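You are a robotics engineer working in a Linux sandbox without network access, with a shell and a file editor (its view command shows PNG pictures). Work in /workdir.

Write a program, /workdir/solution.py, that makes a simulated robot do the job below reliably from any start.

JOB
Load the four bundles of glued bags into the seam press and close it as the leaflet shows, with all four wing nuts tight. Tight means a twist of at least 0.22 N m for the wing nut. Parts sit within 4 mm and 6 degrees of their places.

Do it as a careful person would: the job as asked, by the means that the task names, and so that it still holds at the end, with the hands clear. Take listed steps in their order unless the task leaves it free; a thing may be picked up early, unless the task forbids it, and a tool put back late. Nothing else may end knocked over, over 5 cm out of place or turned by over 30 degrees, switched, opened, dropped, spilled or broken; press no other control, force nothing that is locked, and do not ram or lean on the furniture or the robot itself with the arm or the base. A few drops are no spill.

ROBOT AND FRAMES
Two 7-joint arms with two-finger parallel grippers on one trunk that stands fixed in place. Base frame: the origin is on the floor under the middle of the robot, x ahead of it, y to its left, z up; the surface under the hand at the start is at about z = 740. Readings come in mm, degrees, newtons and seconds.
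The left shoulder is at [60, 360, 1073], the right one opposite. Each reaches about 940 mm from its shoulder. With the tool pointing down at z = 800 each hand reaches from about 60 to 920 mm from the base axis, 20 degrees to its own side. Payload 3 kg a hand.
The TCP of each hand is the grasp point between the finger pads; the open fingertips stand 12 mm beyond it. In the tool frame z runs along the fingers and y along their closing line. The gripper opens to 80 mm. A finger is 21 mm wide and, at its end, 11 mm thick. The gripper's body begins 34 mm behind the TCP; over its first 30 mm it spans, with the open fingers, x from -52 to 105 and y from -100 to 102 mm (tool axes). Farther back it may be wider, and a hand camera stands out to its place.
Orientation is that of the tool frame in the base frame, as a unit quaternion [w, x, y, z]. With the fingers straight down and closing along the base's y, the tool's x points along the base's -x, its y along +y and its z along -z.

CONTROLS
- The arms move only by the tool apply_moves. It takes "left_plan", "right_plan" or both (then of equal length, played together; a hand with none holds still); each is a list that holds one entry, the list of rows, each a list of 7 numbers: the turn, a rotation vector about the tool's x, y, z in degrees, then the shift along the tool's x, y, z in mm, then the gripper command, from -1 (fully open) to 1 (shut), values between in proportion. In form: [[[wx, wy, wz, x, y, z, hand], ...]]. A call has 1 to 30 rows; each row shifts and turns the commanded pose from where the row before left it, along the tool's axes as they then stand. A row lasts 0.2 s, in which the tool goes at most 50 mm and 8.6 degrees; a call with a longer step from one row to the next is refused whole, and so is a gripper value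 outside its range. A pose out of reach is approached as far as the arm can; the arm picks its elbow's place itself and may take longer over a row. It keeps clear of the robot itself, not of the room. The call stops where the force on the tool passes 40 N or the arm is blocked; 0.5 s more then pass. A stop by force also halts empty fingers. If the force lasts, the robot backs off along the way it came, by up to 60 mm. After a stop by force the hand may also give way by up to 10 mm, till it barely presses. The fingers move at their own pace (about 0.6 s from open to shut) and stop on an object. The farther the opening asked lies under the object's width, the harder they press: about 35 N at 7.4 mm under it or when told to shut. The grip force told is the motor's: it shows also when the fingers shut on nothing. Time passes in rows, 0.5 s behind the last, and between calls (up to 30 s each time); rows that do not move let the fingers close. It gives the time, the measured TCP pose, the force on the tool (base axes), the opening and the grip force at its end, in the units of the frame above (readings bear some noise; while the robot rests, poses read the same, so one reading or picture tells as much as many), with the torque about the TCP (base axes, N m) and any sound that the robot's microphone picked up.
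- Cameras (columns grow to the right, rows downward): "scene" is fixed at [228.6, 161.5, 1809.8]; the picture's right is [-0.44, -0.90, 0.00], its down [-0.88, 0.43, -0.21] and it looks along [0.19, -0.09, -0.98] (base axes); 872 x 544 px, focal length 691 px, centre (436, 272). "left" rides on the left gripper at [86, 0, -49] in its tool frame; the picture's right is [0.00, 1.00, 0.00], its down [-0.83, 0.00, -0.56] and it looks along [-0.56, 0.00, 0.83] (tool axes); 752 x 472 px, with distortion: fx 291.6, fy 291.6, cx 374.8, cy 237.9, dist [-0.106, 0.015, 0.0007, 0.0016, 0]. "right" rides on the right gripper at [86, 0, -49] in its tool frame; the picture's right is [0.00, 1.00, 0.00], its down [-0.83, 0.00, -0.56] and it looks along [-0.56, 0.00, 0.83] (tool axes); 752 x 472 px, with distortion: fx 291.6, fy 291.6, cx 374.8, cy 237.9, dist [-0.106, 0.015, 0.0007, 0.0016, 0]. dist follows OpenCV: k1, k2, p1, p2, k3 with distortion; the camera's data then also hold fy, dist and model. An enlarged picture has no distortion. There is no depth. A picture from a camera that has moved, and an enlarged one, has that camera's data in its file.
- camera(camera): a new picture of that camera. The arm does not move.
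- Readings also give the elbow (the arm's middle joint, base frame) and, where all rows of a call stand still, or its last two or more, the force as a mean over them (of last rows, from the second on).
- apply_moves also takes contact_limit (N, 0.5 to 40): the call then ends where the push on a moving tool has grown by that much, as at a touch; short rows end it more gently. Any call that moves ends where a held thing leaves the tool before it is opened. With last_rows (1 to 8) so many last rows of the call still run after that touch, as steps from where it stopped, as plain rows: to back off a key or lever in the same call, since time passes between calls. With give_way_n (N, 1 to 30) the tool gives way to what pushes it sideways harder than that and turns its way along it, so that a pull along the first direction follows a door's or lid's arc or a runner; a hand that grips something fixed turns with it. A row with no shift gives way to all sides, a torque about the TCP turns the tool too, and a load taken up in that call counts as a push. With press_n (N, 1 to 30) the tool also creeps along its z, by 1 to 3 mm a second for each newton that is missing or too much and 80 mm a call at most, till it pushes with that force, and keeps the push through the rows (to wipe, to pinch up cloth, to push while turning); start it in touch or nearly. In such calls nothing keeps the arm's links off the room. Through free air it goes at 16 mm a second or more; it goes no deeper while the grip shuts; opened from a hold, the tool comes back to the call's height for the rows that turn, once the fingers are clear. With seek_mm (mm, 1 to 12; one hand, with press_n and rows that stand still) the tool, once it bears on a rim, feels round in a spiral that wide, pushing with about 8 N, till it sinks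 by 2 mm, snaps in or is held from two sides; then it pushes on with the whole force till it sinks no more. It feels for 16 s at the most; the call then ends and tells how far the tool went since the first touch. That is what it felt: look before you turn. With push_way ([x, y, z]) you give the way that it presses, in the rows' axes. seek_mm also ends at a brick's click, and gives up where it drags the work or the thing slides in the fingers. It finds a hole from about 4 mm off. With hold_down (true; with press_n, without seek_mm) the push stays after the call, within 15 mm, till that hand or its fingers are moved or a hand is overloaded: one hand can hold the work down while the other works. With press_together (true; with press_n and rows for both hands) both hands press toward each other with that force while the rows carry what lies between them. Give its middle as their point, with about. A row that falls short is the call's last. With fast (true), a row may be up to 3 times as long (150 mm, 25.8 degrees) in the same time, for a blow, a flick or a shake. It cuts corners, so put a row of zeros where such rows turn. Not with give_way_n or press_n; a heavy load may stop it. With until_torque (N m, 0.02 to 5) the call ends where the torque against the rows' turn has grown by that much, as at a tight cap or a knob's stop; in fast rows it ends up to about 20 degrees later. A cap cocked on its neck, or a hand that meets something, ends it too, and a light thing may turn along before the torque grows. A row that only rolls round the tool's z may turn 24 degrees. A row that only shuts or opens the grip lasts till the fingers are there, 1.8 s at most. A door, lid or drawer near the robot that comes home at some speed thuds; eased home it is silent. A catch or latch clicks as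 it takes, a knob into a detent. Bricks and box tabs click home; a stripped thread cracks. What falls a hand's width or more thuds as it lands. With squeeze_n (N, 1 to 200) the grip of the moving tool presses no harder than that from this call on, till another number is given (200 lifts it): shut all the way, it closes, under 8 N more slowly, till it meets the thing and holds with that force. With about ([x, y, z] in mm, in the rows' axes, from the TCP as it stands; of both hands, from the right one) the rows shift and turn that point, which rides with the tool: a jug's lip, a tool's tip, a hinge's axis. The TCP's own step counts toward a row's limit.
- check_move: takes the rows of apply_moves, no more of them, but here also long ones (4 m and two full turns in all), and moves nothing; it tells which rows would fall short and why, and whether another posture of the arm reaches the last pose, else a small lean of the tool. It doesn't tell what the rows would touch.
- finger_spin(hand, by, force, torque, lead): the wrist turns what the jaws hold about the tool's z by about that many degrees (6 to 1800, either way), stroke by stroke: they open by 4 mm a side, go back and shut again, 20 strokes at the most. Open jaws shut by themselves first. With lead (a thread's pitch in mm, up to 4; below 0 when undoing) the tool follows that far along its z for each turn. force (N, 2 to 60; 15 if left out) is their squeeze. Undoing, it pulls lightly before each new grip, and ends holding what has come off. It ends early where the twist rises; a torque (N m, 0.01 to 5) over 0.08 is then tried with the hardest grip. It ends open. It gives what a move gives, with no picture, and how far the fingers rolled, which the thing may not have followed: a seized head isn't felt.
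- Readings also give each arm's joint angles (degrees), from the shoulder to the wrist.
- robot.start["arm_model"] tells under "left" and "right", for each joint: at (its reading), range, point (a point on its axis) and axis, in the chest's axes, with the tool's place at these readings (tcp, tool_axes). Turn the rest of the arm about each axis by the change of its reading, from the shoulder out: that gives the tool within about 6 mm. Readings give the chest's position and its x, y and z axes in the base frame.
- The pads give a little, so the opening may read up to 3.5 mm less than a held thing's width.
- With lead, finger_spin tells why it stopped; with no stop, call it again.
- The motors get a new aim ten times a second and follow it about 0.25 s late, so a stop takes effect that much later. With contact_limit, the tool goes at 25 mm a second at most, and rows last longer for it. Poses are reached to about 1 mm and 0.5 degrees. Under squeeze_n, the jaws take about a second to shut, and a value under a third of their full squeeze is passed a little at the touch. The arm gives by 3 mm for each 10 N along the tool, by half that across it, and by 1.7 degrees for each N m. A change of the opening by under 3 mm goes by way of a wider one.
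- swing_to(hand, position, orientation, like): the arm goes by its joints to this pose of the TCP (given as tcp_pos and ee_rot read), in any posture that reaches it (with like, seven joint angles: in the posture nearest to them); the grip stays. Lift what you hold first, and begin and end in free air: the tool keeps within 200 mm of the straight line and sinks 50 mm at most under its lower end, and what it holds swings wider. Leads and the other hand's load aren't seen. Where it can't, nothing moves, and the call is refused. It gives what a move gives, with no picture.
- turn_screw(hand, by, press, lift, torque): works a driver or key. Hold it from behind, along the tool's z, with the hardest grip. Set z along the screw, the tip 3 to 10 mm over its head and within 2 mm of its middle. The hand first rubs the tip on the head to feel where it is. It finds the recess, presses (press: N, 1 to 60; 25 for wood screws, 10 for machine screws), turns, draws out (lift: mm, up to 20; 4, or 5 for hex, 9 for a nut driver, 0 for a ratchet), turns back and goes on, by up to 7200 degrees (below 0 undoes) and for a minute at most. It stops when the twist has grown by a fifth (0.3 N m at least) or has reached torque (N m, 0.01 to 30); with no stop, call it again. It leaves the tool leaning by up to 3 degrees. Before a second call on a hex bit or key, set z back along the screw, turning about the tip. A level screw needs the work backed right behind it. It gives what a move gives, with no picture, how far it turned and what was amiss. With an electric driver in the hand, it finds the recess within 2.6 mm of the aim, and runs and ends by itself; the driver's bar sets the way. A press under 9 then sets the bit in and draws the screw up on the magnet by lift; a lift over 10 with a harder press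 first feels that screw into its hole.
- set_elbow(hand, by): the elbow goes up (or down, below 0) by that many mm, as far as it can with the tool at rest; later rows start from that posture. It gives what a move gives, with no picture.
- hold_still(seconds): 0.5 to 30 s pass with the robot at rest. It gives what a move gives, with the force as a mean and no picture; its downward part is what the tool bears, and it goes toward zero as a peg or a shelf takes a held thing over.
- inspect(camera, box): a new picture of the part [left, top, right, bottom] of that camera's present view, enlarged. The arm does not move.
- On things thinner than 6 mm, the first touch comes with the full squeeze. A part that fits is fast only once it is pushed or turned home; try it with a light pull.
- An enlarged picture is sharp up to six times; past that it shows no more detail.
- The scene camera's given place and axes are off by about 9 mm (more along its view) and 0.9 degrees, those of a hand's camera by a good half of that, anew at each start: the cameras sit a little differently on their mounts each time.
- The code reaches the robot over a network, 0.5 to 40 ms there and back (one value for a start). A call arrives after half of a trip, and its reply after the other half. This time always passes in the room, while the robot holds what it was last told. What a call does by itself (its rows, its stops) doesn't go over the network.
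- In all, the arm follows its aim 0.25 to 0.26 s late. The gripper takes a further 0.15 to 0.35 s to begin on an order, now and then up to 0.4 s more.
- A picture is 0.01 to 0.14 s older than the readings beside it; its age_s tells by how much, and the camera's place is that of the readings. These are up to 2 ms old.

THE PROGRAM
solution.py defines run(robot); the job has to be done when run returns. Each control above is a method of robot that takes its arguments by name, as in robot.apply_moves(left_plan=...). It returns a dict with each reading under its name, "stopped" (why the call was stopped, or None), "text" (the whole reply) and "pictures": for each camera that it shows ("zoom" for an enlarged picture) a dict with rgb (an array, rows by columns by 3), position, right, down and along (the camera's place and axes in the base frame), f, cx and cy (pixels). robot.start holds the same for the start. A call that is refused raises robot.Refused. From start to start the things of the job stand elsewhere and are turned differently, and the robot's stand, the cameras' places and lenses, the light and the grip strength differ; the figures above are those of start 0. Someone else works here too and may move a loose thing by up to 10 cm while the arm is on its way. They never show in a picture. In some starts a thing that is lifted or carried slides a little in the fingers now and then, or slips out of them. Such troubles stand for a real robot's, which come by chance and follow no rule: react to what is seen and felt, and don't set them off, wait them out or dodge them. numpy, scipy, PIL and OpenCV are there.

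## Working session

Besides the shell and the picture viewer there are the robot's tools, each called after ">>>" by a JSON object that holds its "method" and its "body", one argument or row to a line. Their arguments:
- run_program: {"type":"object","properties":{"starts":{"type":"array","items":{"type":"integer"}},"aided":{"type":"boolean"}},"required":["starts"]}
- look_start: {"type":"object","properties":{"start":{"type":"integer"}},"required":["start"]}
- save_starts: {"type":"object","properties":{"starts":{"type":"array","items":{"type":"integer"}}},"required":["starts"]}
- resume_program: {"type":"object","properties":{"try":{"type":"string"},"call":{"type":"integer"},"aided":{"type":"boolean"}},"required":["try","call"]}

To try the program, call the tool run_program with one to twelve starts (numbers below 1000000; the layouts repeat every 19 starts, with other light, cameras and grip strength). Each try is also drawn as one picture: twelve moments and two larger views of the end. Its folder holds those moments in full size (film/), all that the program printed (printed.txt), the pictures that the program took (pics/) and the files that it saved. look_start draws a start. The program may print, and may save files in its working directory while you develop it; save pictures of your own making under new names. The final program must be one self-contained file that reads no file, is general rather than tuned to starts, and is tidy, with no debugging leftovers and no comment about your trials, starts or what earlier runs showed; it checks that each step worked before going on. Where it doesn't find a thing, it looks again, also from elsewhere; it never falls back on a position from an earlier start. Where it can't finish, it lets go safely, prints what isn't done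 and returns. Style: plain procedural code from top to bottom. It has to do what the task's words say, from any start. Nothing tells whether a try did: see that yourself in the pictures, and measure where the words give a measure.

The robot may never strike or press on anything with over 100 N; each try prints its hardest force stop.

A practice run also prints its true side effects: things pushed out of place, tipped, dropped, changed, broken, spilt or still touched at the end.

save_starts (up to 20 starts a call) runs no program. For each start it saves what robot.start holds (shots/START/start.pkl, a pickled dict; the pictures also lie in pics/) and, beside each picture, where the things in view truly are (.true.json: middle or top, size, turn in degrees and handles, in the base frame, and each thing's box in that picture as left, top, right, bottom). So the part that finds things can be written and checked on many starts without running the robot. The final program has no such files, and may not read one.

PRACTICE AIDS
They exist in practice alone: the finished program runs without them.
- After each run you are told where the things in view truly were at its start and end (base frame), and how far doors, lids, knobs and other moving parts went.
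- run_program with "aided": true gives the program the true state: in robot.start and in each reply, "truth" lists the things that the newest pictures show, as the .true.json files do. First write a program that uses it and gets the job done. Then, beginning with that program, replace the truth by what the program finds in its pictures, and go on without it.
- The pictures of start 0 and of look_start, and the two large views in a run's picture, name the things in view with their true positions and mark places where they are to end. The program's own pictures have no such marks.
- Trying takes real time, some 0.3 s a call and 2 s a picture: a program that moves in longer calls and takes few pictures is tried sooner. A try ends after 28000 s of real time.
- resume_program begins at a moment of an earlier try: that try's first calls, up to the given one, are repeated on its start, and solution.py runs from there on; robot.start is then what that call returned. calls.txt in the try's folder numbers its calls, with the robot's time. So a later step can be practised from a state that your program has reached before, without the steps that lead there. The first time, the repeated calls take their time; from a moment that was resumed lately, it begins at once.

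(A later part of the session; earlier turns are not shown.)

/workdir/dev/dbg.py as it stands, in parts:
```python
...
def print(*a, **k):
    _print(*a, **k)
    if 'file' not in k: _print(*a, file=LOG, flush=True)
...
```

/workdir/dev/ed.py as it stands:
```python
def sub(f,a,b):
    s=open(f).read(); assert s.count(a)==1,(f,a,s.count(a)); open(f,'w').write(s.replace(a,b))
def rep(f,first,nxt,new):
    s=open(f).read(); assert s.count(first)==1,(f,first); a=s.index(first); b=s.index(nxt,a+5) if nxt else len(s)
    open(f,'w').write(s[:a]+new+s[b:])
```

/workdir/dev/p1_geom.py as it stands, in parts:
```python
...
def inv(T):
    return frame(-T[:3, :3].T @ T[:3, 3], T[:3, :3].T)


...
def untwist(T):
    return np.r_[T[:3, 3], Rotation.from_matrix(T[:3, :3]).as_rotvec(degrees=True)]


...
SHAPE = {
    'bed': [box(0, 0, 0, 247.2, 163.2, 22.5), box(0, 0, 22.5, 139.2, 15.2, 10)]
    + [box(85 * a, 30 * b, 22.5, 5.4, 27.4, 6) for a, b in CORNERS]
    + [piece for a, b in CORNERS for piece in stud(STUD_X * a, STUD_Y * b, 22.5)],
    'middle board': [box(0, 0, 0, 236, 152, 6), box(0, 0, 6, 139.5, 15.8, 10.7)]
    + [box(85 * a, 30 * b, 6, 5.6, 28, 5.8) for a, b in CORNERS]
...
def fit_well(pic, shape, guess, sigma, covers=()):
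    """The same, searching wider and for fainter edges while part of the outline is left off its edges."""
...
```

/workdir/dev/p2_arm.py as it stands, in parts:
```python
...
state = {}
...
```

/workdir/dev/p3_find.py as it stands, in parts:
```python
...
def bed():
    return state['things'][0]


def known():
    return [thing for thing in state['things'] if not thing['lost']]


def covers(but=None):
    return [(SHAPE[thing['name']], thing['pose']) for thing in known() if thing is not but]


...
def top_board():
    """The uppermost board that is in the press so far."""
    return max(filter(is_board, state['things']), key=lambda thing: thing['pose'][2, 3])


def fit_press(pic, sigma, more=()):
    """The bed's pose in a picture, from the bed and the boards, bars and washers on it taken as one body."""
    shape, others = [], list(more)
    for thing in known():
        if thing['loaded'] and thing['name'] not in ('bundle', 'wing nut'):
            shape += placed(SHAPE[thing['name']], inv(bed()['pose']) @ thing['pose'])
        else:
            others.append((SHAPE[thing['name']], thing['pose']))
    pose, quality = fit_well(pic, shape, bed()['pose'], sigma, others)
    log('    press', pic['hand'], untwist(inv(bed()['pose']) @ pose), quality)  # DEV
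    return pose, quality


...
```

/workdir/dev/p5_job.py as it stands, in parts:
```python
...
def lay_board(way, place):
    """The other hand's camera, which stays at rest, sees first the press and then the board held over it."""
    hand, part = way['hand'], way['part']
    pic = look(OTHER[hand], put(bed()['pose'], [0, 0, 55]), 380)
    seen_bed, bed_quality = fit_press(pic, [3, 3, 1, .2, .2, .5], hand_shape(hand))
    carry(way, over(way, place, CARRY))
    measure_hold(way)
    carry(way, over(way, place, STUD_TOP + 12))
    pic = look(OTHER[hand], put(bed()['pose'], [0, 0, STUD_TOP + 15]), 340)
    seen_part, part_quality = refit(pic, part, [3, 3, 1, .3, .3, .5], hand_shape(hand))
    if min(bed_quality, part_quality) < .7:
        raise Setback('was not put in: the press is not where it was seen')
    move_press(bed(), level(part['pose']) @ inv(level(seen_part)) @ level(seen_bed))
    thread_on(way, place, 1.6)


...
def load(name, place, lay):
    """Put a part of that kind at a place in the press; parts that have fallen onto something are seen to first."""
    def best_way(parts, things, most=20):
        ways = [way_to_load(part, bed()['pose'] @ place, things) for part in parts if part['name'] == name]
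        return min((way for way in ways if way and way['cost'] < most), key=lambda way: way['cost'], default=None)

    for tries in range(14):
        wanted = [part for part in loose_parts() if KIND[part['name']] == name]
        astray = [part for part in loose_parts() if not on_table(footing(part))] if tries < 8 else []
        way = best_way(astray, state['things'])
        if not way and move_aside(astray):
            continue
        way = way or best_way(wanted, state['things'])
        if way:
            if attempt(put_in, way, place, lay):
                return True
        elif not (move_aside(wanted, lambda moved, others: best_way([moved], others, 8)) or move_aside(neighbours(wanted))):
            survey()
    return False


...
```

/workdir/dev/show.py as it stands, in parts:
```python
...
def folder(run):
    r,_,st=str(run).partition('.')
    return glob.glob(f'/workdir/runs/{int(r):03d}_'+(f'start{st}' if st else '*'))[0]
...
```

View /workdir/runs/047_start68/film.png

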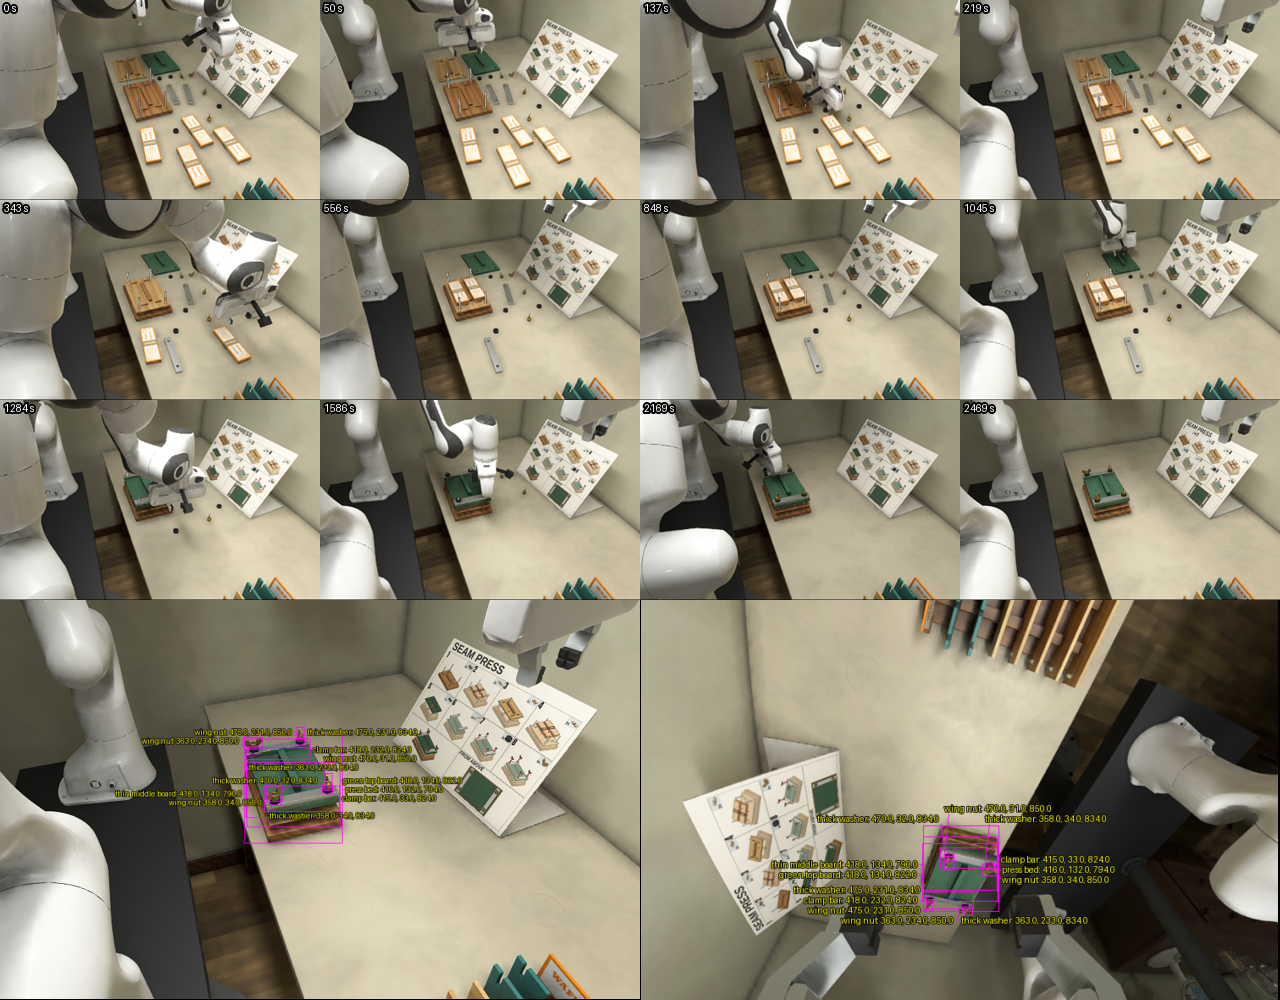

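```bash
cd /workdir/dev; export OMP_NUM_THREADS=1
cat > t50.py <<'E'
import pickle,time,sys,re
from show import load as loadp, folder, draw, sheet
for f in ('p1_geom.py','p2_arm.py','p3_find.py','p4_plan.py','p5_job.py'): exec(open(f).read())
def log(*a): pass
np.set_printoptions(precision=1,suppress=True,linewidth=200)
for run in sys.argv[1:]:
    PT=pickle.load(open(folder(run)+'/points.pkl','rb'))
    step=None; todo={}; L=open(folder(run)+'/log.txt').read().split('\n')
    for i,l in enumerate(L):
        m=re.match(r'\[(\d+) \d+s\] +(STEP|press) (.*)',l)
        if m and m[2]=='STEP': step=int(m[3])
        elif m and step in (2,5) and 'opening' in L[i-1]: todo[step]=int(m[1])
    P={p['call']:p for p in loadp(run)}
    line=run
    for step,call in todo.items():
        pic=P[call]
        state.update(pickle.loads(PT[step]))
        B,qb=fit_well(pic,SHAPE['bed'],bed()['pose'],[3,3,1,.2,.2,.5],covers(bed()))
        ch=B@inv(bed()['pose'])
        for t in state['things']:
            if t['loaded']: t['pose']=ch@t['pose']
        line+=f' | {qb:.2f}'
        for t in state['things']:
            if t['loaded'] and (t['name']=='middle board' or t['name']=='bundle' and (step==2 or t['pose'][2,3]>780)):
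                M,q=fit_well(pic,SHAPE[t['name']],t['pose'],[2,2,.1,.05,.05,1],covers(t))
                d=untwist(inv(B)@M)[:2]-untwist(inv(B)@t['pose'])[:2]
                line+=f" {t['name'][0]}{d}"
    print(line,flush=True)
E
(python t50.py 47.68 47.59 47.61 47.63 47.64 47.67 47.69 47.71 47.72 47.75 47.76 47.79 > a.txt &) ; python t50.py $(ls ../runs | grep '^043' | sed 's/043_start/43./') > b.txt 2>&1; sleep 5; cat a.txt b.txt
```

```text
47.68 | 0.94 b[0.2 0.4] b[0.1 0.3] | 0.91 m[ 1.5 -1.4] b[ 0.5 -1.6] b[ 1.8 -1.6]
47.59 | 0.76 b[-0.3 -0.7] b[ 0.9 -1.9] | 0.89 m[-1.1  0.8] b[0.1 1.1] b[-0.6  0.6]
47.61 | 0.89 b[ 0.4 -0.8] b[ 0.2 -1.1] | 0.92 m[ 0.3 -0.3] b[ 0.3 -0.1] b[0.5 0.3]
47.63 | 0.88 b[ 0.2 -0.8] b[ 0.2 -0.5] | 0.90 m[-0.1  0.3] b[0.  0.6] b[-0.5  0.6]
47.64 | 0.91 b[-0.3  0.3] b[ 0.  -0.2] | 0.92 m[-1.2  0.3] b[0.4 0.1] b[-1.9  0.3]
47.67 | 0.90 b[ 0.1 -0.3] b[-0.2 -0.3] | 0.87 m[ 0.7 -0.4] b[2.5 0.2] b[ 0.4 -0. ]
47.69 | 0.95 b[ 0.7 -0. ] b[ 0.7 -0.4] | 0.95 m[-0.7 -0.3] b[-1.  -0.4] b[-0.4  1. ]
47.71 | 0.90 b[ 0.8 -0.8] b[0.7 0. ] | 0.94 m[0.4 0.6] b[1.3 1.4] b[0.6 1.1]
47.72 | 0.81 b[ 0.7 -0.3] b[ 0.3 -0. ] | 0.90 m[-1.1  0.6] b[-1.2  0. ] b[-1.3  0.8]
47.75 | 0.89 b[ 1.1 -1.2] b[ 0.6 -0.6] | 0.92 m[-0.4  0.1] b[0.4 0.8] b[1.6 0.2]
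47.76
47.79 | 0.89 b[ 0.4 -0.7] b[ 0.5 -1.1] | 0.93 m[0.1 0.2] b[ 0.9 -0.4] b[-0.1  0.5]
43.56 | 0.84 b[-0.2  0.1] b[-0.2 -0.3] | 0.81 m[-1.1  0.5] b[-0.8 -0.2] b[-1.7  0.8]
43.57 | 0.92 b[ 1.5 -0.5] b[ 0.7 -0. ] | 0.91 m[ 0.8 -0.3] b[ 1.8 -0.6] b[0.9 0.2]
43.58 | 0.97 b[ 0.9 -0.1] b[-0.7 -0.5] | 0.96 m[1.6 0.5] b[1.8 0.4] b[1.6 0.7]
43.60 | 0.85 b[ 0.4 -0.9] b[ 0.6 -0.9] | 0.94 m[-0.5 -0.2] b[-0.4 -0.1] b[-0.3 -0.5]
43.62 | 0.90 b[ 1.1 -0.7] b[ 0.1 -0.8] | 0.89 m[ 0.1 -0.9] b[-0.2 -0.8] b[ 1.6 -1.1]
43.65 | 0.87 b[ 1.5 -0.4] b[ 0.4 -0.7] | 0.92 m[-0.2 -0.3] b[ 0.2 -0.5] b[-0.1 -0.2]
43.66 | 0.91 b[ 0.2 -0.1] b[-1.1  0.3] | 0.91 m[-0.1 -0. ] b[ 0.4 -0.1] b[-0.4  0.1]
43.70 | 0.88 b[ 1.1 -1.4] b[ 0.7 -0.7]
43.73 | 0.87 b[ 0.2 -0.5] b[0.9 0.7] | 0.89 m[-0.3 -0.3] b[-0.8  0.3] b[-0.5  0.1]
43.74 | 0.87 b[ 0.6 -0.9] b[ 1.3 -1.4] | 0.83 m[-1.   0.5] b[0.6 0.9] b[-1.   0.7]
```

```bash
cd /workdir/dev; mkdir -p old/047; cp p*.py dbg.py old/047/; python - <<'E'
from ed import sub, rep
sub('p3_find.py','''    """The bed's pose in a picture, from the bed and the boards, bars and washers on it taken as one body."""
    shape, others = [], list(more)
    for thing in known():
        if thing['loaded'] and thing['name'] not in ('bundle', 'wing nut'):
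''','''    """The bed's pose in a picture, from the bed and the boards, bars and washers on it taken as one body.

    The middle board has some play on the studs, so it is left out as long as they stand free above it.
    """
    shape, others = [], list(more)
    left_out = ['bundle', 'wing nut'] + (['middle board'] if top_board()['name'] == 'middle board' else [])
    for thing in known():
        if thing['loaded'] and thing['name'] not in left_out:
''')
sub('p5_job.py','if min(bed_quality, part_quality) < .7:','if min(bed_quality, part_quality) < .62:')
sub('p5_job.py','for tries in range(14):','for tries in range(20):')
E
cat build.py; python build.py final; python -m pyflakes ../solution.py 2>&1 | head; awk 'length>120' ../solution.py | wc -l;  awk 'length>130' ../solution.py | wc -l; wc -l ../solution.py
```

```text
import sys,pickle,base64,zlib,os
from show import folder
# build.py [aid] [RUN:STEP] [extra.py]
a=sys.argv[1:]
parts=['p1_geom.py','dbg.py','p2_arm.py','p3_aid.py' if 'aid' in a else 'p3_find.py','p4_plan.py','p5_job.py']+[x for x in a if x.endswith('.py')]
if 'final' in a: parts.remove('dbg.py')
s=''.join(open(p).read()+('\n\n' if p=='p1_geom.py' else '') for p in parts)
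if 'final' in a:
    s=''.join(l for l in s.splitlines(True) if not l.rstrip().endswith('# DEV'))
    import re; s=re.sub(r'\n{4,}','\n\n\n',s)
for x in a:
    if ':' in x:
        run,k=x.split(':')
        b=pickle.load(open(folder(run)+'/points.pkl','rb'))[int(k)]
        s=s.replace('SAVED = None','SAVED = %r'%base64.b64encode(zlib.compress(b)))
        print('resume',os.path.basename(folder(run)),'call',pickle.loads(b)['calls'])
open('../solution.py','w').write(s)
compile(s,'s','exec')
python3.13: No module named pyflakes
44
17
1756 ../solution.py
```

```bash
cd /workdir/dev; cat > lint.py <<'E'
import ast,sys,builtins
src=open('../solution.py').read(); T=ast.parse(src)
loads={n.id for n in ast.walk(T) if isinstance(n,ast.Name) and isinstance(n.ctx,ast.Load)}
top=set()
for n in T.body:
    if isinstance(n,(ast.FunctionDef,ast.ClassDef)): top.add(n.name)
    elif isinstance(n,ast.Assign): top|={x.id for t in n.targets for x in ast.walk(t) if isinstance(x,ast.Name)}
    elif isinstance(n,(ast.Import,ast.ImportFrom)): top|={(a.asname or a.name) for a in n.names}
print('unused top',top-loads)
for f in T.body:
    if isinstance(f,ast.FunctionDef):
        st={n.id for n in ast.walk(f) if isinstance(n,ast.Name) and isinstance(n.ctx,ast.Store)}|{a.arg for n in ast.walk(f) if isinstance(n,ast.arguments) for a in n.args+n.kwonlyargs+[x for x in (n.vararg,n.kwarg) if x]}|{n.name for n in ast.walk(f) if isinstance(n,(ast.FunctionDef,ast.ExceptHandler)) and n is not f and n.name}
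        ld={n.id for n in ast.walk(f) if isinstance(n,ast.Name) and isinstance(n.ctx,ast.Load)}
        if st-ld-{'_'}: print(f.name,'unused',st-ld-{'_'})
        if ld-st-top-set(dir(builtins)): print(f.name,'UNDEFINED',ld-st-top-set(dir(builtins)))
        if st&top: print(f.name,'shadows',st&top)
print('no doc:',[f.name for f in T.body if isinstance(f,ast.FunctionDef) and not ast.get_docstring(f) and f.end_lineno-f.lineno>4])
for i,l in enumerate(src.split('\n')):
    if len(l)>120: print(i+1,len(l),l.strip()[:170])
E
python lint.py
```

```text
unused top {'run'}
outline shadows {'face'}
edge_peaks shadows {'reach'}
fit shadows {'reach', 'covers'}
fit_well shadows {'covers'}
rows_to shadows {'shift'}
swing shadows {'up'}
look shadows {'middle'}
around shadows {'reach'}
grips shadows {'shift'}
way_to_shift shadows {'spot'}
way_to_better unused {'moved', 'others'}
tighten_all unused {'rounds'}
no doc: ['overview', 'sight', 'hover', 'let_go', 'lay_bundle', 'lay_bar', 'lay_washer', 'lay_nut', 'put_in', 'run']
281 122 """Random search for the change of pose that lays most outline points on edges; those of full strength count alike."""
330 123 weight = np.minimum(strength[rows, k] / .1, 1) / (1 + (2 * miss[rows, k] / tol) ** 2) ** 2 / (tol / 2 + 1) ** 2
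476 122 pic = order('inspect', camera=hand, box=[int(v) for v in np.r_[middle - half, middle + half]])['pictures']['zoom']
496 124 COUNT = {'bed': 1, 'leaflet': 1, 'top board': 1, 'middle board': 1, 'clamp bar': 2, 'bundle': 4, 'wing nut': 4, 'washer': 4}
580 128 across = [np.sqrt(np.abs(xx * np.sin(a) ** 2 - xy * np.sin(2 * a) + yy * np.cos(a) ** 2)) for a in np.arange(8) * np.pi / 8]
593 137 seen = ~hidden(points, eye, SHAPE[name], -.2) & (np.abs(along @ rest[2, :3]) < .9) & (put(rest, points)[:, 2] < rest[2, 3] + 112)
601 124 for yaw in np.arange(-20, 20, step) if name == 'leaflet' else np.arange(0, 360 if lean_of(rest) > 1 else 180, step):
629 128 light, red, yellow = np.moveaxis(tints(cv2.GaussianBlur(image, (0, 0), 1)) - state['table colour'], 2, 0).astype(np.float32)
634 128 rim = [padded[i:i + len(like), j:j + len(like.T)] for i, j, _ in np.rint(ring_points(np.full(3, 17), 17, 9)[0]).astype(int)]
640 125 floor = np.array([tops[near, 2].max(initial=TABLE) for near in cKDTree(tops[:, :2]).query_ball_point(ray[:, :2], 4)])
650 128 if KIND[thing['name']] == KIND[name] and name not in SMALL and not thing['loaded'] and apart(thing['pose'], pose) < 20 \
699 150 pose, quality = best_fit(zoom, name, guesses(zoom, around(point, 14), .6, name, [resting(name, point[2])], 2), [1, 1, 1.5, 1.5, 1.5, 1.5])
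702 137 pose, quality = best_fit(zoom, name, [pose] + guesses(zoom, around(point, 14), .6, name, rests, 5), [1, 1, 1.5, 6, 6, 6])
718 149 pose, quality = best_fit(zoom, name, [pose] + guesses(zoom, around(middle(name, pose), 40), 2.5, name, rests, 6), [3, 3, 6, 5, 4, 2])
806 140 for pose in guesses(pic, around(old[:3, 3], 130), 2.5, board['name'], [flat((0, 0, old[2, 3] + height), 0)], 3) if again else [old]:
824 121 pose, quality = best_fit(enlarged(pic, name, thing['pose']), name, [thing['pose']], [2, 2, 1.5, 1, 1, 2])
870 127 pose, quality = max((fit(pic, SHAPE['bed'], pose, [6, 6, 8, .7, .7, 1.5]) for pose in poses), key=lambda pair: pair[1])
873 125 views.append((pic['tool'] @ twist(untwist(inv(pic['tool']) @ told @ inv(MOUNT)) / 2), inv(pic['camera']) @ pose))
880 121 x = least_squares(miss, np.r_[np.zeros(6), bed()['pose'][:3, 3], yaw_of(bed()['pose'])], loss='soft_l1', f_scale=2).x
969 121 base = np.linalg.norm(put(G, [(0, -104, -70), (0, 104, -70), (0, 0, -330)])[:, :2] - (60, -360 * SIDE[hand]), axis=1)
974 125 return (base < (125, 125, 195)).any() or np.linalg.norm(np.maximum(np.abs(joint) - (105, 60, 120), 0), axis=1).min() < 70
1001 127 ways += [dict(part=part, hand=hand, rel=rel, held=inv(G) @ part['pose'], width=width, opening=width + min(gap, 10),
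1042 121 """Those of the ways to hold a part with which it can be set down on the table, each with the part's pose at rest."""
1068 132 ways, others = [way for way in ways if way['cost'] < ways[0]['cost'] + 5][:40], [thing for thing in things if thing is not part]
1080 132 if strain(way['hand'], G) < 3 and among_things(spot[:3, 3] - 150 * G[:3, 2]) and room(G, way['width'] + 6, points) >= 6:
1092 129 """How the shut fingers can tip over a bar that is on edge, or slide a part lengthwise so that a hand can get at one more."""
1102 135 if not on_edge and (inside_by(moved['pose'][:3, 3]) < 0 or within_reach(name, others + [moved]) <= within_reach(name, things)):
1108 132 cost = max(strain(hand, T) for T in path) + length / 50 + 3 * (not among_things(moved['pose'][:3, 3])) + 4 * failures(G)
1118 122 return way_to_push(part, things) or way_to_shift(settable(ways_to_pick(part, things, TILTS)), things, way_to_push)
1126 121 return way_to_shift(settable(ways_to_pick(part, things) or ways_to_pick(part, things, TILTS)), things, ways_to_right)
1225 126 sight(hand, part, [4, 4, 4, 2, 2, 2] if toppled(part) else [4, 4, 1.5, .3, .3, 3], None if part['name'] in SMALL else pic)
1276 126 sigma = np.r_[2 - 1.6 * across, .5 + 1.5 * across] if part['name'] != 'washer' else np.array([1.5, 1.5, 2, 1.5, 1.5, .01])
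1277 146 pose, quality = max((fit_well(pic, SHAPE[part['name']], part['pose'], sigma * [1, 1, 1, k, k, k]) for k in (.5, 3)), key=lambda pair: pair[1])
1425 133 seen, quality = fit_well(pic, stud(0, 0, place[2, 3] + 1), foot, [2, 2, 1, .03, .03, .01], [(SHAPE[part['name']], part['pose'])])
1464 135 way.update(width=width, opening=width + 10, rel=min(rels, key=lambda rel: abs(wrist(way['hand'], way['part']['pose'] @ rel) - 25)))
1468 124 """With the open fingers round a nut, turn it down in half turns; gives the angle at which the twist rose, if it did."""
1475 130 angle, stopped = roll(hand, min(wrist(hand, tool(hand)) + SWING, most - turned), step, until_torque=torque, give_way_n=30)
1485 133 play(hand, [np.r_[0, 0, 0, .7 * off @ tool(hand)[:3, :3]]] + [[0, 0, -22.5, 0, 0, 0]] * 8 + [np.zeros(6)] * 2, give_way_n=30)
1613 134 if not move_aside(part for part in loose_parts() if part['name'] not in STACK and not easy_to_take(part, state['things'], 6)):
1634 129 gaps = [(cKDTree(put(part['pose'], surface(part['name']))).query(put(other['pose'], surface(other['name'])))[0].min(), other)
1673 124 elif not (move_aside(wanted, lambda moved, others: best_way([moved], others, 8)) or move_aside(neighbours(wanted))):
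1694 143 pose, quality = max((fit(pic, SHAPE['wing nut'], pose, [1.5, 1.5, 1, .3, .3, 6], covers(nut)) for pose in poses), key=lambda pair: pair[1])
1736 131 tighten_all([min(loaded('wing nut'), key=lambda nut: apart(nut['pose'], bed()['pose'] @ place)) for _, place, _ in STEPS[-4:]])
1745 132 print('Not done: ' + ', '.join(undone) + '.' if undone else 'The press is loaded and closed, and all four wing nuts are tight.')
```

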